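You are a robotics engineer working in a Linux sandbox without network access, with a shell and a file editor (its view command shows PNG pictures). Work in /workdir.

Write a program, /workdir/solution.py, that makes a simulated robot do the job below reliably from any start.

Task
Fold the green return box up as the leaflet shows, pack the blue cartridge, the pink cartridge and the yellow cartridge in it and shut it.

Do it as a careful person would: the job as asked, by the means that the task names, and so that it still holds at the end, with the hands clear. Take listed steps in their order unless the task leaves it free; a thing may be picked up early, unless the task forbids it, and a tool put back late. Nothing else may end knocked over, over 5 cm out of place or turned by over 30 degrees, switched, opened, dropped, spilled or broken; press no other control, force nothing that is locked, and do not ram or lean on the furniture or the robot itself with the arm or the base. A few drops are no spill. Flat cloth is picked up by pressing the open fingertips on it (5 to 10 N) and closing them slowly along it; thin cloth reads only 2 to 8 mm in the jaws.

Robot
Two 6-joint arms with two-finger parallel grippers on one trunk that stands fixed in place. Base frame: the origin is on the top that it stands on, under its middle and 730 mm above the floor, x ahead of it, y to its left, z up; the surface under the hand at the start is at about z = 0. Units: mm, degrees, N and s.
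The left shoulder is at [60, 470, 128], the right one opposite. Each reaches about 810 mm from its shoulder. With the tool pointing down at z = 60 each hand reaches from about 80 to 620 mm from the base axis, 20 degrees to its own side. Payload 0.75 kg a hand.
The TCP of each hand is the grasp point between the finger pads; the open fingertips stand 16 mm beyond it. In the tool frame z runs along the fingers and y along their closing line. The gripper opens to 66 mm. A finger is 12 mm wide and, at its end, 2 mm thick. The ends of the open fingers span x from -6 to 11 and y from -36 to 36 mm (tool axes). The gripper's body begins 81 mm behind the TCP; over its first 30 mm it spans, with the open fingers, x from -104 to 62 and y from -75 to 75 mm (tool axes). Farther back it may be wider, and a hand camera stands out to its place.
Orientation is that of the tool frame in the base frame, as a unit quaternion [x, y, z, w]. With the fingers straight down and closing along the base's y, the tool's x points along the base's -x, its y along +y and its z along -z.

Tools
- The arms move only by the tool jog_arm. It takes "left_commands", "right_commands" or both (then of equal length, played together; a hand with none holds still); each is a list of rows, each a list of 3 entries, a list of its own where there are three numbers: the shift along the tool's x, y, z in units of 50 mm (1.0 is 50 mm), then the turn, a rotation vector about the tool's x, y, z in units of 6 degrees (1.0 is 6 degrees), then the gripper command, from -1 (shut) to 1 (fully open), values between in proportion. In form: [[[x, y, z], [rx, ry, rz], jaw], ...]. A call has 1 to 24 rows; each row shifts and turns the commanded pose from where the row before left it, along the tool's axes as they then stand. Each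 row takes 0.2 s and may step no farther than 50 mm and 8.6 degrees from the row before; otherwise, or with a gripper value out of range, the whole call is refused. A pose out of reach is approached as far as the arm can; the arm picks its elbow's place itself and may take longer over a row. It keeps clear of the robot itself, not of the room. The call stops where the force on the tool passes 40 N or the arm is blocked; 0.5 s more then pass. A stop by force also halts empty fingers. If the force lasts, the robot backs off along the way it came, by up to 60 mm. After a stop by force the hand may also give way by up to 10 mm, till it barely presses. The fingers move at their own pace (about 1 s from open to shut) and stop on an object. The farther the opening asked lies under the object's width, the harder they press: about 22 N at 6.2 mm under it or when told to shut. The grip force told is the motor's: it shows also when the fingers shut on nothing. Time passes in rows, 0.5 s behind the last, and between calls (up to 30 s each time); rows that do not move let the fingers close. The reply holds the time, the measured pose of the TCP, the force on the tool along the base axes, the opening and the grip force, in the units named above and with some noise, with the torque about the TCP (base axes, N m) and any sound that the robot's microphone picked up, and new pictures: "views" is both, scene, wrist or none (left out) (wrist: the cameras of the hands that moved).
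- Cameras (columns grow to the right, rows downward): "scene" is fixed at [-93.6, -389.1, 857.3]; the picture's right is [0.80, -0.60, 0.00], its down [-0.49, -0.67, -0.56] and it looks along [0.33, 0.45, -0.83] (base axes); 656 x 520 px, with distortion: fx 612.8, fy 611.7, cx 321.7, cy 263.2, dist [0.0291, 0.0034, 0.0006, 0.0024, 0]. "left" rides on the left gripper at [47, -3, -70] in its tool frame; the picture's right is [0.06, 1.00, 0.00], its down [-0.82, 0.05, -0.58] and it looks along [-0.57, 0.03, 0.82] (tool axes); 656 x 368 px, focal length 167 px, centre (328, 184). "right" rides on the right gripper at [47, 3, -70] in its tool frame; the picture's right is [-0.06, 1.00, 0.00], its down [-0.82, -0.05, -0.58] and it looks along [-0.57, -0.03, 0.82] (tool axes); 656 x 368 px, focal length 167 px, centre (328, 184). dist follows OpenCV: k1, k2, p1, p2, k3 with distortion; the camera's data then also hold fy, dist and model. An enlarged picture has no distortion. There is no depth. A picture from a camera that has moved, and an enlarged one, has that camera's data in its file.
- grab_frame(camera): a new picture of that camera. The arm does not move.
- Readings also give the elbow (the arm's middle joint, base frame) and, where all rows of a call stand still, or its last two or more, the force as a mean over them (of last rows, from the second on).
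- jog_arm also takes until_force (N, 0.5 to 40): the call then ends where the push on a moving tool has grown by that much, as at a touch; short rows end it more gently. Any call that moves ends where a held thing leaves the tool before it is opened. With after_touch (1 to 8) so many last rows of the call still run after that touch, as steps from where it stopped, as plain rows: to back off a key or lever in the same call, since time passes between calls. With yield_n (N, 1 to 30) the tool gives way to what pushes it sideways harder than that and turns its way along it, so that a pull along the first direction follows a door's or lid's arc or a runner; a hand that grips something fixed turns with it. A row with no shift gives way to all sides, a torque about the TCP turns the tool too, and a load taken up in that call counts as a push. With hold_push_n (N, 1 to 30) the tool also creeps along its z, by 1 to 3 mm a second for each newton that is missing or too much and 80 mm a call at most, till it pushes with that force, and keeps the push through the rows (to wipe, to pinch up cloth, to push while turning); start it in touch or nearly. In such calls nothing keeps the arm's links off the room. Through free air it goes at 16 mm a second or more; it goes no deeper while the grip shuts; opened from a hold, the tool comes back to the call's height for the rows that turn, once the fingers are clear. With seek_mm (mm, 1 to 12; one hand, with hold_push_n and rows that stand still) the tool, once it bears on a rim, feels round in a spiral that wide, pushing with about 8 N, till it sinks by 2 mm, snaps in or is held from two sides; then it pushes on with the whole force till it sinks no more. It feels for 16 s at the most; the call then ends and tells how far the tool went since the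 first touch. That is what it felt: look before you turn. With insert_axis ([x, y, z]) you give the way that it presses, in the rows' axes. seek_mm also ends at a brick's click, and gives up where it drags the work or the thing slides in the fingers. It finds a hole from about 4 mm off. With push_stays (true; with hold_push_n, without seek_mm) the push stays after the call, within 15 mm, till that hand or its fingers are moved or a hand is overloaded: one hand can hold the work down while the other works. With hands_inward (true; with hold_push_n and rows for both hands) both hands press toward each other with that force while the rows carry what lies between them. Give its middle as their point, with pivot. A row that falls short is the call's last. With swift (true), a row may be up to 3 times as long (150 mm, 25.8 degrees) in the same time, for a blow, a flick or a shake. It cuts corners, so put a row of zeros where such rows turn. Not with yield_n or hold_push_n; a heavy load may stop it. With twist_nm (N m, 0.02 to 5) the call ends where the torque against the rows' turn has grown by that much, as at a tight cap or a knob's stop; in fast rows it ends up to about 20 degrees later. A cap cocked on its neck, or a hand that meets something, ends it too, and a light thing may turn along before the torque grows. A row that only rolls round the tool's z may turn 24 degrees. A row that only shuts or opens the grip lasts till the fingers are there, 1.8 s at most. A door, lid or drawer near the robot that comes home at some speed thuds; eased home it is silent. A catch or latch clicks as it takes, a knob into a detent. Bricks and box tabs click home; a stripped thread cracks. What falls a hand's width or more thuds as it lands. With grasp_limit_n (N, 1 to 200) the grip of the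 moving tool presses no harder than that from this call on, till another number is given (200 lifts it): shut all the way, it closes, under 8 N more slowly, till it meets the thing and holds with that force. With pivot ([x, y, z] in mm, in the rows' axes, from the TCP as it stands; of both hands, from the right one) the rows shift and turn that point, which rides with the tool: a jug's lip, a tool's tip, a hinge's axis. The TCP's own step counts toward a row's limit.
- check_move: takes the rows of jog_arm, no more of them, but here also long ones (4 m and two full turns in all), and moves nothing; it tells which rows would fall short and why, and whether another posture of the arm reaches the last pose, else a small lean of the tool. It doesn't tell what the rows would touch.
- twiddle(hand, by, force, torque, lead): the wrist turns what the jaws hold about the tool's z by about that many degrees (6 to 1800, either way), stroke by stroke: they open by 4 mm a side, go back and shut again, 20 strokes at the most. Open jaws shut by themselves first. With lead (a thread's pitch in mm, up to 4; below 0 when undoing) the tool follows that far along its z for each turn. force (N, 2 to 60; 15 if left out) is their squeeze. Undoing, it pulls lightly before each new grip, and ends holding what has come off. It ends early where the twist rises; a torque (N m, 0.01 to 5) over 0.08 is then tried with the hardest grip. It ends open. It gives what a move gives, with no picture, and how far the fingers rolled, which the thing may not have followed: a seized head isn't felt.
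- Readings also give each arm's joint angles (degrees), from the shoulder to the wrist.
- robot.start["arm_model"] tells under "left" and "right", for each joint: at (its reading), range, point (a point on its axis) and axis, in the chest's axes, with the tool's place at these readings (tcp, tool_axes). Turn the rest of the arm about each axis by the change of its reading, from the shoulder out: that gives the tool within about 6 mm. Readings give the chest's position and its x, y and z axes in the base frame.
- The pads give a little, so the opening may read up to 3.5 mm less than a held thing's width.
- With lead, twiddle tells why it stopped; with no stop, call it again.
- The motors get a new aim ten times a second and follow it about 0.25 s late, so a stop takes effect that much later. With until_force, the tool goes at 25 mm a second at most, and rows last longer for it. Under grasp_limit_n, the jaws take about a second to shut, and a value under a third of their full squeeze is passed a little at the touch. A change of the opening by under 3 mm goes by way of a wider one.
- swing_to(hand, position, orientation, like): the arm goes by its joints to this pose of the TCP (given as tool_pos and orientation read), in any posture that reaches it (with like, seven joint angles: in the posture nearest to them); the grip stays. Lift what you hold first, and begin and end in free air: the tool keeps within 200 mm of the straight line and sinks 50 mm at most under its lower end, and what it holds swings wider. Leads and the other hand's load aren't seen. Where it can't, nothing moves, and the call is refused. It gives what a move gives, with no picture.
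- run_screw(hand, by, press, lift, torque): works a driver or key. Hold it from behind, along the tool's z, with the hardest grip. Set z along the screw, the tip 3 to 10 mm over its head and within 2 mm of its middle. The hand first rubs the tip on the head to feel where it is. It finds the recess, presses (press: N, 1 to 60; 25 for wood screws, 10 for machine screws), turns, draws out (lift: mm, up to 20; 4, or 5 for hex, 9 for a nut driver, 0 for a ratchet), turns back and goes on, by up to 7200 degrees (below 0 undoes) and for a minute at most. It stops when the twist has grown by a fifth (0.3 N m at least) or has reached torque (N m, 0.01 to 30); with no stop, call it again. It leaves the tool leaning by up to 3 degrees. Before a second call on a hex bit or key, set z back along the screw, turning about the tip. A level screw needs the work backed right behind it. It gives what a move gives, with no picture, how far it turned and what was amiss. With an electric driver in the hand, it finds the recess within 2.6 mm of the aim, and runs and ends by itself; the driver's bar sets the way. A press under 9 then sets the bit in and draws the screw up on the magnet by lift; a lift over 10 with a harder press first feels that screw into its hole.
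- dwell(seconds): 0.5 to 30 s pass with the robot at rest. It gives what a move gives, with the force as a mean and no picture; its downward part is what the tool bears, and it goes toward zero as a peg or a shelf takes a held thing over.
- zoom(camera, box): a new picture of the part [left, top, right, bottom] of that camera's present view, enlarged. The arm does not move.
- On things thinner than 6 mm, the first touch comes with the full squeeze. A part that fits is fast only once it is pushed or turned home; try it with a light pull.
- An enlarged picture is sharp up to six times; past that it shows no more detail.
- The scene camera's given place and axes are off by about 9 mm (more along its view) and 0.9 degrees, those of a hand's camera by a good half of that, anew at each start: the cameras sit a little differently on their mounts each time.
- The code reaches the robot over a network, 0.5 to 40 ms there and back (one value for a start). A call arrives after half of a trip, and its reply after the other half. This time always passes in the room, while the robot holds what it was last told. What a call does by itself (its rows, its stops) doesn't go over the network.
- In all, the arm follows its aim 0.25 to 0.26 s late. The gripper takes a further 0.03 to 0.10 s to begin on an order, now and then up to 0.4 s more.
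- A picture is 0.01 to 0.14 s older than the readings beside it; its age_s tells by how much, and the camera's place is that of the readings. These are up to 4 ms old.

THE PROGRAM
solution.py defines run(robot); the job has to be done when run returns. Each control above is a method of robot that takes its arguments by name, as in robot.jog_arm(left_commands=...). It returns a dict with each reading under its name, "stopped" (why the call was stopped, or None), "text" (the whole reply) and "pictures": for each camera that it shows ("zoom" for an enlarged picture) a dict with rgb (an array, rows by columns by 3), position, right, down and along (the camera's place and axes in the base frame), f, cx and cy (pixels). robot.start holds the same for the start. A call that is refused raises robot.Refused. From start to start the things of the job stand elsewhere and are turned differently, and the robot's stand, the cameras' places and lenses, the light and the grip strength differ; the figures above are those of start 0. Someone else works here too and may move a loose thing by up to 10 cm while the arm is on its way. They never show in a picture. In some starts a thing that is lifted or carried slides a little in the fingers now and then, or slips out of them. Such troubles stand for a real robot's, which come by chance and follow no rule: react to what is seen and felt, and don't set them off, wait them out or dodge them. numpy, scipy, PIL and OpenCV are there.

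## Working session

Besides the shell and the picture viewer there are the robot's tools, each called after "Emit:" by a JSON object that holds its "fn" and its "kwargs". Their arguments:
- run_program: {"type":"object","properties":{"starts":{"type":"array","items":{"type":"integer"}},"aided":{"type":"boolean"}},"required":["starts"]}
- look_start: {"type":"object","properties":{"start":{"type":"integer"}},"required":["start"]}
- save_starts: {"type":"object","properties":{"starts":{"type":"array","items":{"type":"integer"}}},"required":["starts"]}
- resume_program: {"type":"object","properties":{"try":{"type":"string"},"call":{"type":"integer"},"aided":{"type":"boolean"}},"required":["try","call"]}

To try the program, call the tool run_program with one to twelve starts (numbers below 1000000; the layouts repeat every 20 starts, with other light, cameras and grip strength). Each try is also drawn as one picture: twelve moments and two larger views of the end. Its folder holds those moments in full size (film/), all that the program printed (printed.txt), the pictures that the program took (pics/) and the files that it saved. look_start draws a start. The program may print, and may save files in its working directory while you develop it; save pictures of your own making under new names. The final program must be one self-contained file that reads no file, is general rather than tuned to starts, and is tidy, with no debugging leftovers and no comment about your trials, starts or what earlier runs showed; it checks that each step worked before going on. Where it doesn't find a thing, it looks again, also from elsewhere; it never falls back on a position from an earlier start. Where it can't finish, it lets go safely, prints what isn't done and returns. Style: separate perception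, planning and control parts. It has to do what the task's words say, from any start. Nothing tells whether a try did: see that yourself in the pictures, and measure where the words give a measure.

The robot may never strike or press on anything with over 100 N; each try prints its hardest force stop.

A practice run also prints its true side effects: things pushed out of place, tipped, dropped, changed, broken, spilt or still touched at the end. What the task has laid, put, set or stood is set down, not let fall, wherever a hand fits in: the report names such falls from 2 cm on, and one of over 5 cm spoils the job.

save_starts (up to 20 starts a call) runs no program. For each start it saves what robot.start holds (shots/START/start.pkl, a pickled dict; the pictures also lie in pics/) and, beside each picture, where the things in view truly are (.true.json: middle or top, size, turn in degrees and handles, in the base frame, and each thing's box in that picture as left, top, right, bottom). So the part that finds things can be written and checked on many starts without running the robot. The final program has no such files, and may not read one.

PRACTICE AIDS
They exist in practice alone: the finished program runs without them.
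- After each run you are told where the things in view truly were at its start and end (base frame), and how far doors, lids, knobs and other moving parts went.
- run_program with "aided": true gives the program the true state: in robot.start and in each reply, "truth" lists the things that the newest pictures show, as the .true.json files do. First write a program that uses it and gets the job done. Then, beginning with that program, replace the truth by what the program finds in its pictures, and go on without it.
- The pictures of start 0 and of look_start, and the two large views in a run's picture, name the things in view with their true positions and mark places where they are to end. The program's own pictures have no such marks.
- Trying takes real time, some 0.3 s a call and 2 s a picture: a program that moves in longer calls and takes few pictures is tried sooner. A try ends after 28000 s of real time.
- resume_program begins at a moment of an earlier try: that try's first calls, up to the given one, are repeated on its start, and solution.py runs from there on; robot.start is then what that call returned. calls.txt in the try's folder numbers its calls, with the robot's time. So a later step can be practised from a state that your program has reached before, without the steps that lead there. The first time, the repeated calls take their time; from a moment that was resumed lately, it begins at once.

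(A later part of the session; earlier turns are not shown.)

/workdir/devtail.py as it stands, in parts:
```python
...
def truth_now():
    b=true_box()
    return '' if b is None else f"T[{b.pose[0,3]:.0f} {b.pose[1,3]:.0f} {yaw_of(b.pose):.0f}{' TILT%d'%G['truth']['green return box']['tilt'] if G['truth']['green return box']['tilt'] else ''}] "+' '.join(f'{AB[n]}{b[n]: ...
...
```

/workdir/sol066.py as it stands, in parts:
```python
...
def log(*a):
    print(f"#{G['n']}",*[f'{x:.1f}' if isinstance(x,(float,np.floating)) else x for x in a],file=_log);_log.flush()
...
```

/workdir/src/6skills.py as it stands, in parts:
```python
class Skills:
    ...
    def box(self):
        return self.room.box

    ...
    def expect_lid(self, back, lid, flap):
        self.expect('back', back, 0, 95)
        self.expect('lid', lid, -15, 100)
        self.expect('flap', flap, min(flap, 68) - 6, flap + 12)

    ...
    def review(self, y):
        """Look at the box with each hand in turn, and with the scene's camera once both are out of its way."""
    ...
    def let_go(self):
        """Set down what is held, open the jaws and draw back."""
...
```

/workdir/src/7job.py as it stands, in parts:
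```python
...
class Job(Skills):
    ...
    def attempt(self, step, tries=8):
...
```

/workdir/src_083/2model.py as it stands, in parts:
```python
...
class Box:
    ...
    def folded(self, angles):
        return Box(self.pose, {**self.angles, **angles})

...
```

```bash
cd /workdir && cat > h3.py <<'E'
j.expect_lid(45,5,j.box['flap'])
j.let_go()
for y in (20,-30,60):
    j.review(y);log('reviewed',y)
j.unsure={};j.room.box=j.box.folded(dict(back=70,lid=40))
j.review(20);log('reviewed from wrong')
j.attempt(j.shut);log('end',truth_now())
E
./build "RESUME=[('081_start106',8)];HOOK='h3.py'"
```

```text
(no output)
```

Emit:
{"fn": "resume_program", "kwargs": {"try": "081_start106", "call": 908, "aided": true}}

```text
start 106: the program ran to its end; ended at 1598 s after 80 calls; force stops 0; side effects: none; picture: runs/084_start106/film.png
truly, at the start (base frame, mm): green return box middle [251.0, 197.0, 2.0], turned -153.0 degrees; blue cartridge middle [179.0, -54.0, 8.0], turned 145.0 degrees; green return box inside top [252.0, 195.0, 3.0], turned -153.0 degrees; pink cartridge middle [449.0, -160.0, 8.0], turned 108.0 degrees; yellow cartridge middle [306.0, -234.0, 8.0], turned 64.0 degrees; green return box lid flap middle [369.0, -32.0, 2.0], turned to -0.0 degrees (shut 90.0, open 0.0); green return box right lid wing middle [246.0, -7.0, 2.0], turned to 0.0 degrees (shut 90.0, open 0.0); green return box back wall middle [293.0, 116.0, 2.0], turned to -0.0 degrees (shut 90.0, open 0.0); green return box left back ear middle [389.0, 170.0, 2.0], turned to 0.0 degrees (shut 90.0, open 0.0); green return box lid middle [332.0, 40.0, 2.0], turned to -0.0 degrees (shut 90.0, open 0.0); green return box left side middle [349.0, 248.0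, 2.0], turned to -0.0 degrees (shut 90.0, open 0.0); green return box left lid wing middle [420.0, 83.0, 2.0], turned to 0.0 degrees (shut 90.0, open 0.0); green return box right back ear middle [193.0, 68.0, 2.0], turned to 0.0 degrees (shut 90.0, open 0.0); green return box right side middle [153.0, 146.0, 2.0], turned to -0.0 degrees (shut 90.0, open 0.0); green return box front wall middle [209.0, 277.0, 2.0], turned to -0.0 degrees (shut 90.0, open 0.0); green return box left front ear middle [309.0, 325.0, 2.0], turned to -0.0 degrees (shut 90.0, open 0.0)
truly, at the end (base frame, mm): green return box middle [212.0, 97.0, 2.0], turned -177.0 degrees; pink cartridge middle [168.0, 92.0, 11.0], turned 91.0 degrees; green return box wall top middle [210.0, 155.0, 59.0], turned to 92.3 degrees (shut 90.0, open 0.0); green return box front wall middle [209.0, 159.0, 31.0], turned to 89.5 degrees (shut 90.0, open 0.0); green return box inner wall middle [210.0, 152.0, 31.0], turned to 87.0 degrees (shut 90.0, open 0.0); green return box lid flap middle [210.0, 147.0, 33.0], turned to 87.0 degrees (shut 90.0, open 0.0); green return box right front ear middle [157.0, 153.0, 31.0], turned to 89.6 degrees (shut 90.0, open 0.0); green return box lid middle [213.0, 90.0, 59.0], turned to 92.9 degrees (shut 90.0, open 0.0); green return box left lid wing middle [288.0, 96.0, 38.0], turned to 93.2 degrees (shut 90.0, open 0.0); green return box left side middle [294.0, 101.0, 31.0], turned to 89.7 degrees (shut 90.0, open 0.0); green return box right lid wing middle [137.0, 89.0, 38.0], turned to 94.9 degrees (shut 90.0, open 0.0); green return box right side middle [131.0, 93.0, 31.0], turned to 89.7 degrees (shut 90.0, open 0.0); green return box back wall middle [215.0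, 34.0, 31.0], turned to 87.9 degrees (shut 90.0, open 0.0); green return box right back ear middle [163.0, 36.0, 31.0], turned to 90.1 degrees (shut 90.0, open 0.0)
truly, parts that move: green return box lid flap turns from 90 (shut) to 0 (open) degrees: -0 at the start, -0 to 136.7 on the way, 87 at the end; green return box right lid wing turns from 90 (shut) to 0 (open) degrees: 0 at the start, 0 to 159.9 on the way, 94.9 at the end; green return box back wall turns from 90 (shut) to 0 (open) degrees: -0 at the start, -0.9 to 90.5 on the way, 87.9 at the end; green return box left back ear turns from 90 (shut) to 0 (open) degrees: 0 at the start, -27.9 to 158.8 on the way, 90.3 at the end; green return box lid turns from 90 (shut) to 0 (open) degrees: -0 at the start, -0.2 to 94.1 on the way, 92.9 at the end; green return box left side turns from 90 (shut) to 0 (open) degrees: -0 at the start, -0 to 146.6 on the way, 89.7 at the end; green return box left lid wing turns from 90 (shut) to 0 (open) degrees: 0 at the start, 0 to 157.4 on the way, 93.2 at the end; green return box right back ear turns from 90 (shut) to 0 (open) degrees: 0 at the start, -49.2 to 158.8 on the way, 90.1 at the end
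```

```bash
cd /workdir && ./lg 084_start106 | cut -c1-220
```

```text
#888 look3 953/431 d[2.8 0.3 -0.1] BW47/49 L32/30 LF74/75
#888 reviewed 20
#895 look3 906/656 d[3.1 0.4 -0.0] BW48/49 L31/30 LF75/75
#895 reviewed -30
#902 look3 912/523 d[3.0 0.2 -0.1] BW48/49 L30/30 LF75/75
#902 reviewed 60
#909 look3 957/556 d[2.8 0.6 -0.1] BW48/49 L30/30 LF75/75
#909 reviewed from wrong
#912 look2 566/290 d[2.8 0.7 0.0] 
#917 look3 769/379 d[2.6 1.4 -0.1] 
#926 under [-1.5 -0.8 1.4] F[[-3 1 17] [-2 -5 0]] T[213 96 -177] WT92 IW87 BW49 L30 LF75 RLW95 LLW93
#927 pushed [-3.2 -1.5 -2. ] T[213 96 -177] WT92 IW87 L52 LF75 RLW95 LLW93
#930 lowered [-3.1 0.3 2.5] F[[2 -3 -1] [-2 -7 0]] T[213 96 -177] WT92 IW87 L56 LF75 RLW95 LLW93
#932 swept [2.6 -2.3 6.3] [-3. -0.1 2.7] F[[-2 6 -2] [-2 -7 2]] T[213 96 -177] WT92 IW87 L56 LF131 RLW95 LLW93
#933 risen [2.7 -0.8 4. ] [-2.9 -0.2 1.9] F[[0 1 -5] [-1 -6 2]] T[213 97 -177] WT92 IW87 L55 LF137 RLW95 LLW93
#934 tuck [59.5 63. ] [2. -1.2 3.2] [-3. 0.8 1.2] F[[-1 0 3] [-1 -7 2]] T[213 97 -177] WT92 IW87 L63 LF123 RLW95 LLW93
#935 tuck [66.5 70. ] [2.8 -0.8 2.6] [-2.9 0.1 1.8] F[[2 -4 -2] [-3 -8 2]] T[213 97 -177] WT92 IW87 L70 LF114 RLW95 LLW93
#936 tuck [73.5 77. ] [2.8 -0.5 2.8] [-2.7 0.4 2.1] F[[3 -4 -1] [-2 -8 2]] T[213 97 -177] WT92 IW87 L78 LF106 RLW95 LLW93
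#941 shut [56.7 56.7] T[212 97 -177] WT92 IW87 L93 LF87 RLW95 LLW93
#949 look2 568/345 d[1.3 1.4 0.1] BW87/88 L89/93 LF74/87
#950 end T[212 97 -177] WT92 IW87 BW88 L93 LF87 RLW95 LLW93
```

```bash
cd /workdir && ./build final && diff solution_083.py solution.py; awk 'length>120' solution.py | wc -l; python -c "import solution"
```

```text
841c841
<     def look(self, arms, ranges=None):
---
>     def look(self, arms, ranges, earlier=()):
843,844c843
<         ranges = ranges or {}
<         views = [self.view(around=self.room.box.outline())] + [self.view(arm) for arm in arms]
---
>         views = [self.view(around=self.room.box.outline()), *map(self.view, arms), *earlier]
1581c1580
<     def look(self):
---
>     def look(self, earlier=()):
1583c1582
<             views = self.eyes.look([arm for arm in self.hands.arms if not arm.at_home()], self.unsure)
---
>             views = self.eyes.look([arm for arm in self.hands.arms if not arm.at_home()], self.unsure, earlier)
1603a1603,1613
>     def review(self, y):
>         """Look at the box with each hand in turn, and with the scene's camera once both are out of its way."""
>         if self.box['back'] > 12:
>             self.expect_lid(self.box['back'], self.box['lid'], self.box['flap'])
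>         views = []
>         for arm in self.hands.arms:
>             if self.look_from(arm, apply(self.box.pose, (0, y, 30)), (10, 0, 0, 330 if self.unsure else 230)):
>                 views.append(self.eyes.view(arm))
>             self.go_home(arm)
>         self.look(views)
> 
2082c2092
<                     self.inspect('rear', (0, 20, 30))
---
>                     self.review((20, -30, 60)[left % 3])
0
```

Emit:
{"fn": "run_program", "kwargs": {"starts": [146,142,150,155,148,140,147,149,154,143,152,166], "aided": false}}

```text
start 146: the program ran to its end; ended at 1451 s after 927 calls; force stops 0; side effects: none; picture: runs/085_start146/film.png
truly, at the start (base frame, mm): green return box middle [251.0, 197.0, 2.0], turned -153.0 degrees; blue cartridge middle [179.0, -54.0, 8.0], turned 145.0 degrees; green return box inside top [252.0, 195.0, 3.0], turned -153.0 degrees; pink cartridge middle [449.0, -160.0, 8.0], turned 108.0 degrees; yellow cartridge middle [306.0, -234.0, 8.0], turned 64.0 degrees; green return box back wall middle [293.0, 116.0, 2.0], turned to -0.0 degrees (shut 90.0, open 0.0); green return box left back ear middle [389.0, 170.0, 2.0], turned to 0.0 degrees (shut 90.0, open 0.0); green return box lid middle [332.0, 40.0, 2.0], turned to -0.0 degrees (shut 90.0, open 0.0); green return box left lid wing middle [420.0, 83.0, 2.0], turned to 0.0 degrees (shut 90.0, open 0.0); green return box left side middle [349.0, 248.0, 2.0], turned to -0.0 degrees (shut 90.0, open 0.0); green return box lid flap middle [369.0, -32.0, 2.0], turned to -0.0 degrees (shut 90.0, open 0.0); green return box right back ear middle [193.0, 68.0, 2.0], turned to 0.0 degrees (shut 90.0, open 0.0); green return box right lid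 wing middle [246.0, -7.0, 2.0], turned to 0.0 degrees (shut 90.0, open 0.0); green return box right side middle [153.0, 146.0, 2.0], turned to -0.0 degrees (shut 90.0, open 0.0); green return box front wall middle [209.0, 277.0, 2.0], turned to -0.0 degrees (shut 90.0, open 0.0); green return box left front ear middle [309.0, 325.0, 2.0], turned to -0.0 degrees (shut 90.0, open 0.0)
truly, at the end (base frame, mm): green return box middle [210.0, 67.0, 2.0], turned -175.0 degrees; guide post middle [269.0, 591.0, 43.0], turned 90.0 degrees; guide post middle [221.0, 591.0, 43.0], turned 90.0 degrees; guide post middle [269.0, 639.0, 43.0], turned 90.0 degrees; guide post middle [221.0, 639.0, 43.0], turned 90.0 degrees; wing nut middle [335.0, 615.0, 12.0], turned -90.0 degrees; wing nut middle [390.0, 615.0, 12.0], turned -90.0 degrees; green return box wall top middle [205.0, 126.0, 60.0], turned to 91.0 degrees (shut 90.0, open 0.0); green return box front wall middle [205.0, 129.0, 31.0], turned to 89.5 degrees (shut 90.0, open 0.0); bale marker middle [450.0, 615.0, 9.0], turned -90.0 degrees; green return box inner wall middle [206.0, 122.0, 31.0], turned to 88.3 degrees (shut 90.0, open 0.0); green return box lid flap middle [206.0, 117.0, 33.0], turned to 86.8 degrees (shut 90.0, open 0.0); green return box left side middle [292.0, 74.0, 31.0], turned to 89.8 degrees (shut 90.0, open 0.0); green return box left lid wing middle [287.0, 69.0, 38.0], turned to 92.2 degrees (shut 90.0, open 0.0); green return box lid middle [211.0, 60.0, 58.0], turned to 93.1 degrees (shut 90.0, open 0.0); green return box right lid wing middle [135.0, 56.0, 38.0], turned to 92.8 degrees (shut 90.0, open 0.0)
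truly, parts that move: green return box back wall turns from 90 (shut) to 0 (open) degrees: -0 at the start, -1.2 to 90.5 on the way, 87.9 at the end; green return box left back ear turns from 90 (shut) to 0 (open) degrees: 0 at the start, -54.6 to 159.1 on the way, 90.5 at the end; green return box lid turns from 90 (shut) to 0 (open) degrees: -0 at the start, -0.1 to 95.3 on the way, 93.1 at the end; green return box left lid wing turns from 90 (shut) to 0 (open) degrees: 0 at the start, 0 to 159.1 on the way, 92.2 at the end; green return box left side turns from 90 (shut) to 0 (open) degrees: -0 at the start, -0 to 153.9 on the way, 89.8 at the end; green return box lid flap turns from 90 (shut) to 0 (open) degrees: -0 at the start, -0 to 140.3 on the way, 86.8 at the end; green return box right back ear turns from 90 (shut) to 0 (open) degrees: 0 at the start, -30.5 to 159.6 on the way, 90.6 at the end; green return box right lid wing turns from 90 (shut) to 0 (open) degrees: 0 at the start, 0 to 156.5 on the way, 92.8 at the end
The box is folded, packed and shut.

start 142: the program ran to its end; ended at 1366 s after 869 calls; force stops 0; side effects: none; picture: runs/085_start142/film.png
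truly, at the start (base frame, mm): green return box middle [208.0, 85.0, 2.0], turned 50.0 degrees; blue cartridge middle [220.0, -245.0, 8.0], turned 104.0 degrees; green return box inside top [206.0, 86.0, 3.0], turned 50.0 degrees; pink cartridge middle [341.0, -148.0, 8.0], turned 17.0 degrees; yellow cartridge middle [535.0, -198.0, 8.0], turned -174.0 degrees; green return box right front ear middle [346.0, 114.0, 2.0], turned to -0.0 degrees (shut 90.0, open 0.0); green return box wall top middle [302.0, 6.0, 2.0], turned to -0.0 degrees (shut 90.0, open 0.0); green return box front wall middle [277.0, 27.0, 2.0], turned to -0.0 degrees (shut 90.0, open 0.0); green return box inner wall middle [326.0, -14.0, 2.0], turned to -0.0 degrees (shut 90.0, open 0.0); green return box right side middle [279.0, 170.0, 2.0], turned to -0.0 degrees (shut 90.0, open 0.0); leaflet middle [602.0, 117.0, 133.0], turned -89.0 degrees; green return box left front ear middle [204.0, -56.0, 2.0], turned to -0.0 degrees (shut 90.0, open 0.0); green return box right back ear middle [211.0, 226.0, 2.0], turned to 0.0 degrees (shut 90.0, open 0.0); green return box left side middle [137.0, 0.0, 2.0], turned to -0.0 degrees (shut 90.0, open 0.0); green return box back wall middle [138.0, 144.0, 2.0], turned to -0.0 degrees (shut 90.0, open 0.0); green return box left back ear middle [69.0, 57.0, 2.0], turned to 0.0 degrees (shut 90.0, open 0.0)
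truly, at the end (base frame, mm): green return box middle [244.0, -63.0, 2.0], turned 3.0 degrees; green return box inside top [244.0, -61.0, 3.0], turned 3.0 degrees; guide post middle [269.0, 591.0, 43.0], turned 90.0 degrees; guide post middle [221.0, 591.0, 43.0], turned 90.0 degrees; guide post middle [269.0, 639.0, 43.0], turned 90.0 degrees; guide post middle [221.0, 639.0, 43.0], turned 90.0 degrees; wing nut middle [335.0, 615.0, 12.0], turned -90.0 degrees; wing nut middle [390.0, 615.0, 12.0], turned -90.0 degrees; green return box wall top middle [248.0, -121.0, 59.0], turned to 92.4 degrees (shut 90.0, open 0.0); bale marker middle [450.0, 615.0, 9.0], turned -90.0 degrees; green return box front wall middle [248.0, -125.0, 31.0], turned to 89.5 degrees (shut 90.0, open 0.0); green return box inner wall middle [247.0, -118.0, 31.0], turned to 86.9 degrees (shut 90.0, open 0.0); green return box lid flap middle [247.0, -113.0, 32.0], turned to 86.2 degrees (shut 90.0, open 0.0); green return box lid middle [244.0, -56.0, 58.0], turned to 93.7 degrees (shut 90.0, open 0.0); green return box right lid wing middle [319.0, -54.0, 37.0], turned to 94.7 degrees (shut 90.0, open 0.0); green return box right side middle [325.0, -58.0, 31.0], turned to 89.9 degrees (shut 90.0, open 0.0)
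truly, parts that move: green return box right front ear turns from 90 (shut) to 0 (open) degrees: -0 at the start, -59.3 to 145.9 on the way, 89.6 at the end; green return box wall top turns from 90 (shut) to 0 (open) degrees: -0 at the start, -0.6 to 96.8 on the way, 92.4 at the end; green return box front wall turns from 90 (shut) to 0 (open) degrees: -0 at the start, -0.2 to 90.5 on the way, 89.5 at the end; green return box inner wall turns from 90 (shut) to 0 (open) degrees: -0 at the start, -0 to 99.6 on the way, 86.9 at the end; green return box right side turns from 90 (shut) to 0 (open) degrees: -0 at the start, -0 to 155.3 on the way, 89.9 at the end; green return box left front ear turns from 90 (shut) to 0 (open) degrees: -0 at the start, -51.5 to 145.9 on the way, 89.6 at the end; green return box right back ear turns from 90 (shut) to 0 (open) degrees: 0 at the start, -59.2 to 160.1 on the way, 91 at the end; green return box left side turns from 90 (shut) to 0 (open) degrees: -0 at the start, -0 to 152.7 on the way, 89.9 at the end
The box is folded, packed and shut.

start 150: the program ran to its end; ended at 1576 s after 1060 calls; force stops 0; side effects: none; picture: runs/085_start150/film.png
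truly, at the start (base frame, mm): green return box middle [146.0, 195.0, 2.0], turned 22.0 degrees; blue cartridge middle [137.0, -206.0, 8.0], turned 113.0 degrees; green return box inside top [145.0, 196.0, 3.0], turned 22.0 degrees; pink cartridge middle [268.0, -20.0, 8.0], turned 158.0 degrees; yellow cartridge middle [174.0, -74.0, 8.0], turned 20.0 degrees; leaflet middle [448.0, 250.0, 133.0], turned -92.0 degrees; green return box inner wall middle [205.0, 51.0, 2.0], turned to -0.0 degrees (shut 90.0, open 0.0); green return box wall top middle [192.0, 81.0, 2.0], turned to -0.0 degrees (shut 90.0, open 0.0); green return box right front ear middle [281.0, 155.0, 2.0], turned to -0.0 degrees (shut 90.0, open 0.0); green return box right back ear middle [215.0, 317.0, 2.0], turned to 0.0 degrees (shut 90.0, open 0.0); green return box right side middle [249.0, 236.0, 2.0], turned to -0.0 degrees (shut 90.0, open 0.0); green return box front wall middle [180.0, 111.0, 2.0], turned to -0.0 degrees (shut 90.0, open 0.0); green return box left front ear middle [77.0, 72.0, 2.0], turned to -0.0 degrees (shut 90.0, open 0.0); green return box back wall middle [112.0, 279.0, 2.0], turned to -0.0 degrees (shut 90.0, open 0.0); green return box lid middle [80.0, 358.0, 2.0], turned to -0.0 degrees (shut 90.0, open 0.0); green return box lid flap middle [49.0, 433.0, 2.0], turned to -0.0 degrees (shut 90.0, open 0.0)
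truly, at the end (base frame, mm): green return box middle [216.0, -53.0, 2.0], turned 0.0 degrees; blue cartridge middle [170.0, -48.0, 11.0], turned 89.0 degrees; green return box inside top [216.0, -52.0, 3.0], turned 0.0 degrees; leaflet middle [448.0, 250.0, 133.0], turned -92.0 degrees; bale marker middle [300.0, 665.0, 9.0], turned -90.0 degrees; wing nut middle [185.0, 665.0, 12.0], turned -90.0 degrees; green return box wall top middle [215.0, -112.0, 59.0], turned to 91.9 degrees (shut 90.0, open 0.0); guide post middle [71.0, 641.0, 43.0], turned 90.0 degrees; green return box front wall middle [215.0, -115.0, 31.0], turned to 89.5 degrees (shut 90.0, open 0.0); guide post middle [119.0, 689.0, 43.0], turned 90.0 degrees; green return box inner wall middle [215.0, -108.0, 31.0], turned to 87.4 degrees (shut 90.0, open 0.0); green return box lid flap middle [215.0, -103.0, 33.0], turned to 86.8 degrees (shut 90.0, open 0.0); green return box left front ear middle [163.0, -111.0, 31.0], turned to 89.6 degrees (shut 90.0, open 0.0); guide post middle [71.0, 689.0, 43.0], turned 90.0 degrees; green return box lid middle [216.0, -46.0, 58.0], turned to 93.1 degrees (shut 90.0, open 0.0); green return box right lid wing middle [291.0, -49.0, 38.0], turned to 94.4 degrees (shut 90.0, open 0.0)
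truly, parts that move: green return box inner wall turns from 90 (shut) to 0 (open) degrees: -0 at the start, -0 to 109.9 on the way, 87.4 at the end; green return box wall top turns from 90 (shut) to 0 (open) degrees: -0 at the start, -0.5 to 96.8 on the way, 91.9 at the end; green return box right front ear turns from 90 (shut) to 0 (open) degrees: -0 at the start, -59 to 148.2 on the way, 89.8 at the end; green return box right back ear turns from 90 (shut) to 0 (open) degrees: 0 at the start, -59 to 159.1 on the way, 90.9 at the end; green return box right side turns from 90 (shut) to 0 (open) degrees: -0 at the start, -0 to 155.1 on the way, 89.9 at the end; green return box front wall turns from 90 (shut) to 0 (open) degrees: -0 at the start, -0.5 to 90.5 on the way, 89.5 at the end; green return box left front ear turns from 90 (shut) to 0 (open) degrees: -0 at the start, -44.1 to 146.8 on the way, 89.6 at the end; green return box back wall turns from 90 (shut) to 0 (open) degrees: -0 at the start, -0.7 to 90.5 on the way, 88 at the end
The box is folded, packed and shut.

start 155: the program ran to its end; ended at 1803 s after 1231 calls; force stops 1, the hardest at 40 N; side effects: none; picture: runs/085_start155/film.png
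truly, at the start (base frame, mm): green return box middle [88.0, 271.0, 2.0], turned 0.0 degrees; blue cartridge middle [124.0, -195.0, 8.0], turned -71.0 degrees; green return box inside top [88.0, 272.0, 3.0], turned 0.0 degrees; pink cartridge middle [228.0, -220.0, 8.0], turned -2.0 degrees; yellow cartridge middle [152.0, -39.0, 8.0], turned 16.0 degrees; leaflet middle [423.0, 99.0, 133.0], turned -98.0 degrees; green return box right front ear middle [198.0, 183.0, 2.0], turned to -0.0 degrees (shut 90.0, open 0.0); green return box right side middle [199.0, 270.0, 2.0], turned to -0.0 degrees (shut 90.0, open 0.0); green return box right back ear middle [199.0, 358.0, 2.0], turned to 0.0 degrees (shut 90.0, open 0.0); green return box front wall middle [88.0, 180.0, 2.0], turned to -0.0 degrees (shut 90.0, open 0.0); green return box wall top middle [88.0, 147.0, 2.0], turned to -0.0 degrees (shut 90.0, open 0.0); green return box inner wall middle [87.0, 115.0, 2.0], turned to -0.0 degrees (shut 90.0, open 0.0); green return box right lid wing middle [186.0, 449.0, 2.0], turned to 0.0 degrees (shut 90.0, open 0.0); green return box back wall middle [88.0, 361.0, 2.0], turned to -0.0 degrees (shut 90.0, open 0.0); green return box lid middle [89.0, 447.0, 2.0], turned to -0.0 degrees (shut 90.0, open 0.0); green return box left front ear middle [-23.0, 183.0, 2.0], turned to -0.0 degrees (shut 90.0, open 0.0)
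truly, at the end (base frame, mm): green return box middle [209.0, -60.0, 2.0], turned 0.0 degrees; green return box inside top [209.0, -58.0, 3.0], turned 0.0 degrees; guide post middle [119.0, 641.0, 43.0], turned 90.0 degrees; bale marker middle [300.0, 665.0, 9.0], turned -90.0 degrees; wing nut middle [240.0, 665.0, 12.0], turned -90.0 degrees; green return box wall top middle [209.0, -118.0, 60.0], turned to 88.8 degrees (shut 90.0, open 0.0); wing nut middle [185.0, 665.0, 12.0], turned -90.0 degrees; green return box front wall middle [209.0, -122.0, 31.0], turned to 89.5 degrees (shut 90.0, open 0.0); green return box inner wall middle [209.0, -115.0, 31.0], turned to 90.5 degrees (shut 90.0, open 0.0); guide post middle [119.0, 689.0, 43.0], turned 90.0 degrees; green return box lid flap middle [209.0, -110.0, 34.0], turned to 87.4 degrees (shut 90.0, open 0.0); leaflet middle [423.0, 99.0, 133.0], turned -98.0 degrees; green return box lid middle [210.0, -53.0, 59.0], turned to 92.4 degrees (shut 90.0, open 0.0); green return box right lid wing middle [285.0, -56.0, 38.0], turned to 94.4 degrees (shut 90.0, open 0.0); green return box right side middle [291.0, -61.0, 31.0], turned to 89.7 degrees (shut 90.0, open 0.0); green return box left lid wing middle [134.0, -55.0, 38.0], turned to 94.3 degrees (shut 90.0, open 0.0)
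truly, parts that move: green return box right front ear turns from 90 (shut) to 0 (open) degrees: -0 at the start, -36 to 145.9 on the way, 89.6 at the end; green return box right side turns from 90 (shut) to 0 (open) degrees: -0 at the start, -0 to 148.8 on the way, 89.7 at the end; green return box right back ear turns from 90 (shut) to 0 (open) degrees: 0 at the start, -36 to 160.1 on the way, 90.4 at the end; green return box front wall turns from 90 (shut) to 0 (open) degrees: -0 at the start, -0.2 to 90.5 on the way, 89.5 at the end; green return box wall top turns from 90 (shut) to 0 (open) degrees: -0 at the start, -0.6 to 97.3 on the way, 88.8 at the end; green return box inner wall turns from 90 (shut) to 0 (open) degrees: -0 at the start, -0 to 109.7 on the way, 90.5 at the end; green return box right lid wing turns from 90 (shut) to 0 (open) degrees: 0 at the start, 0 to 158.5 on the way, 94.4 at the end; green return box back wall turns from 90 (shut) to 0 (open) degrees: -0 at the start, -0.7 to 90.5 on the way, 87.9 at the end
The box is folded, packed and shut.

start 148: the program ran to its end; ended at 1616 s after 1024 calls; force stops 1, the hardest at 40 N; side effects: none; picture: runs/085_start148/film.png
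truly, at the start (base frame, mm): green return box middle [297.0, 162.0, 2.0], turned -6.0 degrees; blue cartridge middle [301.0, -99.0, 8.0], turned -115.0 degrees; green return box inside top [297.0, 164.0, 3.0], turned -6.0 degrees; pink cartridge middle [100.0, -127.0, 8.0], turned 77.0 degrees; yellow cartridge middle [481.0, -157.0, 8.0], turned -130.0 degrees; green return box inner wall middle [281.0, 8.0, 2.0], turned to -0.0 degrees (shut 90.0, open 0.0); green return box wall top middle [284.0, 40.0, 2.0], turned to -0.0 degrees (shut 90.0, open 0.0); green return box right front ear middle [398.0, 64.0, 2.0], turned to -0.0 degrees (shut 90.0, open 0.0); green return box front wall middle [287.0, 72.0, 2.0], turned to -0.0 degrees (shut 90.0, open 0.0); green return box right side middle [407.0, 151.0, 2.0], turned to -0.0 degrees (shut 90.0, open 0.0); green return box back wall middle [306.0, 253.0, 2.0], turned to -0.0 degrees (shut 90.0, open 0.0); green return box right back ear middle [416.0, 238.0, 2.0], turned to 0.0 degrees (shut 90.0, open 0.0); green return box left side middle [187.0, 174.0, 2.0], turned to -0.0 degrees (shut 90.0, open 0.0); green return box left front ear middle [178.0, 87.0, 2.0], turned to -0.0 degrees (shut 90.0, open 0.0); green return box left back ear middle [196.0, 261.0, 2.0], turned to 0.0 degrees (shut 90.0, open 0.0); leaflet middle [572.0, 243.0, 133.0], turned -77.0 degrees
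truly, at the end (base frame, mm): green return box middle [223.0, -96.0, 2.0], turned 0.0 degrees; green return box inside top [223.0, -95.0, 3.0], turned 0.0 degrees; guide post middle [269.0, 641.0, 43.0], turned 90.0 degrees; guide post middle [221.0, 641.0, 43.0], turned 90.0 degrees; green return box wall top middle [223.0, -155.0, 60.0], turned to 89.9 degrees (shut 90.0, open 0.0); green return box front wall middle [223.0, -158.0, 31.0], turned to 89.5 degrees (shut 90.0, open 0.0); green return box inner wall middle [223.0, -151.0, 31.0], turned to 89.4 degrees (shut 90.0, open 0.0); green return box lid flap middle [223.0, -147.0, 34.0], turned to 87.0 degrees (shut 90.0, open 0.0); wing nut middle [335.0, 665.0, 12.0], turned -90.0 degrees; wing nut middle [390.0, 665.0, 12.0], turned -90.0 degrees; green return box lid middle [223.0, -89.0, 59.0], turned to 92.8 degrees (shut 90.0, open 0.0); green return box right lid wing middle [298.0, -92.0, 38.0], turned to 94.6 degrees (shut 90.0, open 0.0); green return box right side middle [305.0, -96.0, 31.0], turned to 89.8 degrees (shut 90.0, open 0.0); leaflet middle [572.0, 243.0, 133.0], turned -77.0 degrees; bale marker middle [450.0, 665.0, 9.0], turned -90.0 degrees; green return box left lid wing middle [147.0, -92.0, 38.0], turned to 92.2 degrees (shut 90.0, open 0.0)
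truly, parts that move: green return box inner wall turns from 90 (shut) to 0 (open) degrees: -0 at the start, -0 to 109.3 on the way, 89.4 at the end; green return box wall top turns from 90 (shut) to 0 (open) degrees: -0 at the start, -0.8 to 93.9 on the way, 89.9 at the end; green return box right front ear turns from 90 (shut) to 0 (open) degrees: -0 at the start, -31.3 to 145.7 on the way, 89.6 at the end; green return box front wall turns from 90 (shut) to 0 (open) degrees: -0 at the start, -0.2 to 90.5 on the way, 89.5 at the end; green return box right side turns from 90 (shut) to 0 (open) degrees: -0 at the start, -0 to 147.8 on the way, 89.8 at the end; green return box back wall turns from 90 (shut) to 0 (open) degrees: -0 at the start, -0.7 to 90.5 on the way, 88 at the end; green return box right back ear turns from 90 (shut) to 0 (open) degrees: 0 at the start, -31.2 to 162.3 on the way, 91.1 at the end; green return box left side turns from 90 (shut) to 0 (open) degrees: -0 at the start, -0 to 144.7 on the way, 89.8 at the end
The box is folded, packed and shut.

start 140: the program ran to its end; ended at 1426 s after 955 calls; force stops 0; side effects: none; picture: runs/085_start140/film.png
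truly, at the start (base frame, mm): green return box middle [179.0, 153.0, 2.0], turned 6.0 degrees; blue cartridge middle [410.0, -207.0, 8.0], turned 98.0 degrees; green return box inside top [178.0, 155.0, 3.0], turned 6.0 degrees; pink cartridge middle [358.0, -98.0, 8.0], turned -127.0 degrees; yellow cartridge middle [194.0, -164.0, 8.0], turned 111.0 degrees; green return box right front ear middle [298.0, 78.0, 2.0], turned to -0.0 degrees (shut 90.0, open 0.0); green return box right side middle [289.0, 165.0, 2.0], turned to -0.0 degrees (shut 90.0, open 0.0); green return box front wall middle [188.0, 63.0, 2.0], turned to -0.0 degrees (shut 90.0, open 0.0); green return box right back ear middle [280.0, 252.0, 2.0], turned to 0.0 degrees (shut 90.0, open 0.0); green return box wall top middle [191.0, 31.0, 2.0], turned to -0.0 degrees (shut 90.0, open 0.0); leaflet middle [550.0, 201.0, 133.0], turned -88.0 degrees; green return box inner wall middle [195.0, -1.0, 2.0], turned to -0.0 degrees (shut 90.0, open 0.0); green return box back wall middle [169.0, 244.0, 2.0], turned to -0.0 degrees (shut 90.0, open 0.0); green return box right lid wing middle [257.0, 342.0, 2.0], turned to 0.0 degrees (shut 90.0, open 0.0); green return box left front ear middle [78.0, 55.0, 2.0], turned to -0.0 degrees (shut 90.0, open 0.0); green return box left side middle [69.0, 142.0, 2.0], turned to -0.0 degrees (shut 90.0, open 0.0)
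truly, at the end (base frame, mm): green return box middle [207.0, -72.0, 2.0], turned -3.0 degrees; green return box inside top [207.0, -71.0, 3.0], turned -3.0 degrees; guide post middle [219.0, 641.0, 43.0], turned 90.0 degrees; guide post middle [171.0, 641.0, 43.0], turned 90.0 degrees; green return box wall top middle [203.0, -131.0, 59.0], turned to 93.5 degrees (shut 90.0, open 0.0); guide post middle [219.0, 689.0, 43.0], turned 90.0 degrees; wing nut middle [285.0, 665.0, 12.0], turned -90.0 degrees; guide post middle [171.0, 689.0, 43.0], turned 90.0 degrees; wing nut middle [340.0, 665.0, 12.0], turned -90.0 degrees; green return box front wall middle [203.0, -134.0, 31.0], turned to 89.5 degrees (shut 90.0, open 0.0); green return box inner wall middle [203.0, -127.0, 30.0], turned to 85.8 degrees (shut 90.0, open 0.0); green return box lid flap middle [204.0, -122.0, 29.0], turned to 85.0 degrees (shut 90.0, open 0.0); green return box left front ear middle [151.0, -128.0, 31.0], turned to 89.6 degrees (shut 90.0, open 0.0); bale marker middle [400.0, 665.0, 9.0], turned -90.0 degrees; leaflet middle [550.0, 201.0, 133.0], turned -88.0 degrees; green return box right side middle [288.0, -77.0, 31.0], turned to 89.9 degrees (shut 90.0, open 0.0)
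truly, parts that move: green return box right front ear turns from 90 (shut) to 0 (open) degrees: -0 at the start, -49.6 to 146.1 on the way, 89.6 at the end; green return box right side turns from 90 (shut) to 0 (open) degrees: -0 at the start, -0 to 152.6 on the way, 89.9 at the end; green return box front wall turns from 90 (shut) to 0 (open) degrees: -0 at the start, -0.1 to 90.5 on the way, 89.5 at the end; green return box right back ear turns from 90 (shut) to 0 (open) degrees: 0 at the start, -49.6 to 161.1 on the way, 90.9 at the end; green return box wall top turns from 90 (shut) to 0 (open) degrees: -0 at the start, -0.7 to 97.1 on the way, 93.5 at the end; green return box inner wall turns from 90 (shut) to 0 (open) degrees: -0 at the start, -0 to 109.3 on the way, 85.8 at the end; green return box back wall turns from 90 (shut) to 0 (open) degrees: -0 at the start, -0.7 to 90.5 on the way, 88.1 at the end; green return box right lid wing turns from 90 (shut) to 0 (open) degrees: 0 at the start, 0 to 162.1 on the way, 93.8 at the end
The box is folded, packed and shut.

start 147: the program ran to its end; ended at 1367 s after 878 calls; force stops 0; side effects: none; picture: runs/085_start147/film.png
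truly, at the start (base frame, mm): green return box middle [170.0, 201.0, 2.0], turned 1.0 degrees; blue cartridge middle [228.0, -38.0, 8.0], turned -15.0 degrees; green return box inside top [170.0, 203.0, 3.0], turned 1.0 degrees; pink cartridge middle [249.0, -237.0, 8.0], turned -133.0 degrees; yellow cartridge middle [379.0, -103.0, 8.0], turned -108.0 degrees; green return box right side middle [281.0, 203.0, 2.0], turned to -0.0 degrees (shut 90.0, open 0.0); green return box right front ear middle [282.0, 116.0, 2.0], turned to -0.0 degrees (shut 90.0, open 0.0); green return box inner wall middle [173.0, 46.0, 2.0], turned to -0.0 degrees (shut 90.0, open 0.0); green return box wall top middle [173.0, 78.0, 2.0], turned to -0.0 degrees (shut 90.0, open 0.0); green return box right back ear middle [279.0, 291.0, 2.0], turned to 0.0 degrees (shut 90.0, open 0.0); green return box front wall middle [172.0, 110.0, 2.0], turned to -0.0 degrees (shut 90.0, open 0.0); leaflet middle [568.0, 192.0, 133.0], turned -91.0 degrees; green return box back wall middle [168.0, 292.0, 2.0], turned to -0.0 degrees (shut 90.0, open 0.0); green return box right lid wing middle [264.0, 382.0, 2.0], turned to 0.0 degrees (shut 90.0, open 0.0); green return box lid middle [166.0, 377.0, 2.0], turned to -0.0 degrees (shut 90.0, open 0.0); green return box left side middle [59.0, 199.0, 2.0], turned to -0.0 degrees (shut 90.0, open 0.0)
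truly, at the end (base frame, mm): green return box middle [221.0, -32.0, 2.0], turned 3.0 degrees; green return box inside top [221.0, -31.0, 3.0], turned 3.0 degrees; guide post middle [219.0, 641.0, 43.0], turned 90.0 degrees; guide post middle [171.0, 641.0, 43.0], turned 90.0 degrees; guide post middle [219.0, 689.0, 43.0], turned 90.0 degrees; wing nut middle [285.0, 665.0, 12.0], turned -90.0 degrees; wing nut middle [340.0, 665.0, 12.0], turned -90.0 degrees; guide post middle [171.0, 689.0, 43.0], turned 90.0 degrees; green return box wall top middle [224.0, -91.0, 60.0], turned to 90.9 degrees (shut 90.0, open 0.0); bale marker middle [400.0, 665.0, 9.0], turned -90.0 degrees; green return box front wall middle [224.0, -94.0, 31.0], turned to 89.5 degrees (shut 90.0, open 0.0); green return box inner wall middle [224.0, -87.0, 31.0], turned to 88.4 degrees (shut 90.0, open 0.0); green return box lid flap middle [224.0, -82.0, 33.0], turned to 86.9 degrees (shut 90.0, open 0.0); green return box left front ear middle [172.0, -93.0, 31.0], turned to 89.6 degrees (shut 90.0, open 0.0); leaflet middle [568.0, 192.0, 133.0], turned -91.0 degrees; green return box lid middle [221.0, -25.0, 59.0], turned to 93.0 degrees (shut 90.0, open 0.0)
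truly, parts that move: green return box right side turns from 90 (shut) to 0 (open) degrees: -0 at the start, -0 to 156.9 on the way, 89.9 at the end; green return box right front ear turns from 90 (shut) to 0 (open) degrees: -0 at the start, -64.6 to 145.2 on the way, 89.6 at the end; green return box inner wall turns from 90 (shut) to 0 (open) degrees: -0 at the start, -0 to 103.9 on the way, 88.4 at the end; green return box wall top turns from 90 (shut) to 0 (open) degrees: -0 at the start, -0.7 to 97.3 on the way, 90.9 at the end; green return box right back ear turns from 90 (shut) to 0 (open) degrees: 0 at the start, -64.6 to 160.4 on the way, 90.9 at the end; green return box front wall turns from 90 (shut) to 0 (open) degrees: -0 at the start, -0.2 to 90.5 on the way, 89.5 at the end; green return box back wall turns from 90 (shut) to 0 (open) degrees: -0 at the start, -1.5 to 90.5 on the way, 88 at the end; green return box right lid wing turns from 90 (shut) to 0 (open) degrees: 0 at the start, 0 to 160.9 on the way, 93.7 at the end
The box is folded, packed and shut.

start 149: the program ran to its end; ended at 1431 s after 779 calls; force stops 1, the hardest at 41 N; side effects: ink box back is still touched; picture: runs/085_start149/film.png
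truly, at the start (base frame, mm): green return box middle [288.0, 145.0, 2.0], turned -12.0 degrees; blue cartridge middle [138.0, -47.0, 8.0], turned 5.0 degrees; green return box inside top [288.0, 147.0, 3.0], turned -12.0 degrees; pink cartridge middle [329.0, -310.0, 8.0], turned -168.0 degrees; yellow cartridge middle [185.0, -206.0, 8.0], turned 171.0 degrees; green return box right side middle [396.0, 122.0, 2.0], turned to -0.0 degrees (shut 90.0, open 0.0); green return box front wall middle [269.0, 57.0, 2.0], turned to -0.0 degrees (shut 90.0, open 0.0); green return box right front ear middle [378.0, 37.0, 2.0], turned to -0.0 degrees (shut 90.0, open 0.0); green return box back wall middle [307.0, 234.0, 2.0], turned to -0.0 degrees (shut 90.0, open 0.0); green return box wall top middle [262.0, 25.0, 2.0], turned to -0.0 degrees (shut 90.0, open 0.0); green return box right back ear middle [414.0, 208.0, 2.0], turned to 0.0 degrees (shut 90.0, open 0.0); leaflet middle [566.0, 114.0, 133.0], turned -102.0 degrees; green return box inner wall middle [255.0, -6.0, 2.0], turned to -0.0 degrees (shut 90.0, open 0.0); green return box left side middle [179.0, 168.0, 2.0], turned to -0.0 degrees (shut 90.0, open 0.0); green return box left front ear middle [161.0, 83.0, 2.0], turned to -0.0 degrees (shut 90.0, open 0.0); green return box left back ear middle [198.0, 254.0, 2.0], turned to 0.0 degrees (shut 90.0, open 0.0)
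truly, at the end (base frame, mm): green return box middle [146.0, 38.0, 26.0], turned 58.0 degrees; blue cartridge middle [417.0, -175.0, 8.0], turned 0.0 degrees; green return box inside top [145.0, 39.0, 28.0], turned 58.0 degrees; pink cartridge middle [329.0, -310.0, 8.0], turned -168.0 degrees; yellow cartridge middle [421.0, -241.0, 8.0], turned -176.0 degrees; guide post middle [269.0, 541.0, 43.0], turned 90.0 degrees; guide post middle [221.0, 541.0, 43.0], turned 90.0 degrees; guide post middle [269.0, 589.0, 43.0], turned 90.0 degrees; guide post middle [221.0, 589.0, 43.0], turned 90.0 degrees; wing nut middle [335.0, 565.0, 12.0], turned -90.0 degrees; wing nut middle [390.0, 565.0, 12.0], turned -90.0 degrees; bale marker middle [450.0, 565.0, 9.0], turned -90.0 degrees; green return box right side middle [193.0, 110.0, 33.0], turned to 90.1 degrees (shut 90.0, open 0.0); green return box right lid wing middle [45.0, 215.0, 8.0], turned to 1.2 degrees (shut 90.0, open 0.0); green return box right back ear middle [130.0, 117.0, 44.0], turned to 92.9 degrees (shut 90.0, open 0.0); green return box right front ear middle [228.0, 54.0, 37.0], turned to 87.4 degrees (shut 90.0, open 0.0)
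truly, parts that move: green return box right side turns from 90 (shut) to 0 (open) degrees: -0 at the start, -0 to 153.5 on the way, 90.1 at the end; green return box front wall turns from 90 (shut) to 0 (open) degrees: -0 at the start, -0.1 to 90.5 on the way, 51.2 at the end; green return box right front ear turns from 90 (shut) to 0 (open) degrees: -0 at the start, -53 to 146.9 on the way, 87.4 at the end; green return box back wall turns from 90 (shut) to 0 (open) degrees: -0 at the start, -2.1 to 3.7 on the way, -0.8 at the end; green return box wall top turns from 90 (shut) to 0 (open) degrees: -0 at the start, -2.3 to 88 on the way, 23.5 at the end; green return box right back ear turns from 90 (shut) to 0 (open) degrees: 0 at the start, -53 to 159.3 on the way, 92.9 at the end; green return box inner wall turns from 90 (shut) to 0 (open) degrees: -0 at the start, -0 to 131.7 on the way, 78.7 at the end; green return box left side turns from 90 (shut) to 0 (open) degrees: -0 at the start, -0 to 154.7 on the way, 91.3 at the end
Stopped: the box does not show as expected. Not done: lock the front wall, fold the lid's wings and flap in, raise the back wall, pack the cartridges, shut the lid.

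start 154: the program ran to its end; ended at 1459 s after 854 calls; force stops 0; side effects: none; picture: runs/085_start154/film.png
truly, at the start (base frame, mm): green return box middle [228.0, 49.0, 2.0], turned 32.0 degrees; blue cartridge middle [240.0, -210.0, 8.0], turned 145.0 degrees; green return box inside top [227.0, 51.0, 3.0], turned 32.0 degrees; pink cartridge middle [201.0, -347.0, 8.0], turned 20.0 degrees; yellow cartridge middle [339.0, -371.0, 8.0], turned 88.0 degrees; guide post middle [269.0, 491.0, 43.0], turned 90.0 degrees; wing nut middle [390.0, 515.0, 12.0], turned -90.0 degrees; bale marker middle [450.0, 515.0, 9.0], turned -90.0 degrees; guide post middle [269.0, 539.0, 43.0], turned 90.0 degrees; wing nut middle [335.0, 515.0, 12.0], turned -90.0 degrees; guide post middle [221.0, 491.0, 43.0], turned 90.0 degrees; guide post middle [221.0, 539.0, 43.0], turned 90.0 degrees; green return box right lid wing middle [216.0, 253.0, 2.0], turned to 0.0 degrees (shut 90.0, open 0.0); green return box inner wall middle [309.0, -83.0, 2.0], turned to -0.0 degrees (shut 90.0, open 0.0); green return box right back ear middle [275.0, 182.0, 2.0], turned to 0.0 degrees (shut 90.0, open 0.0); green return box wall top middle [293.0, -55.0, 2.0], turned to -0.0 degrees (shut 90.0, open 0.0)
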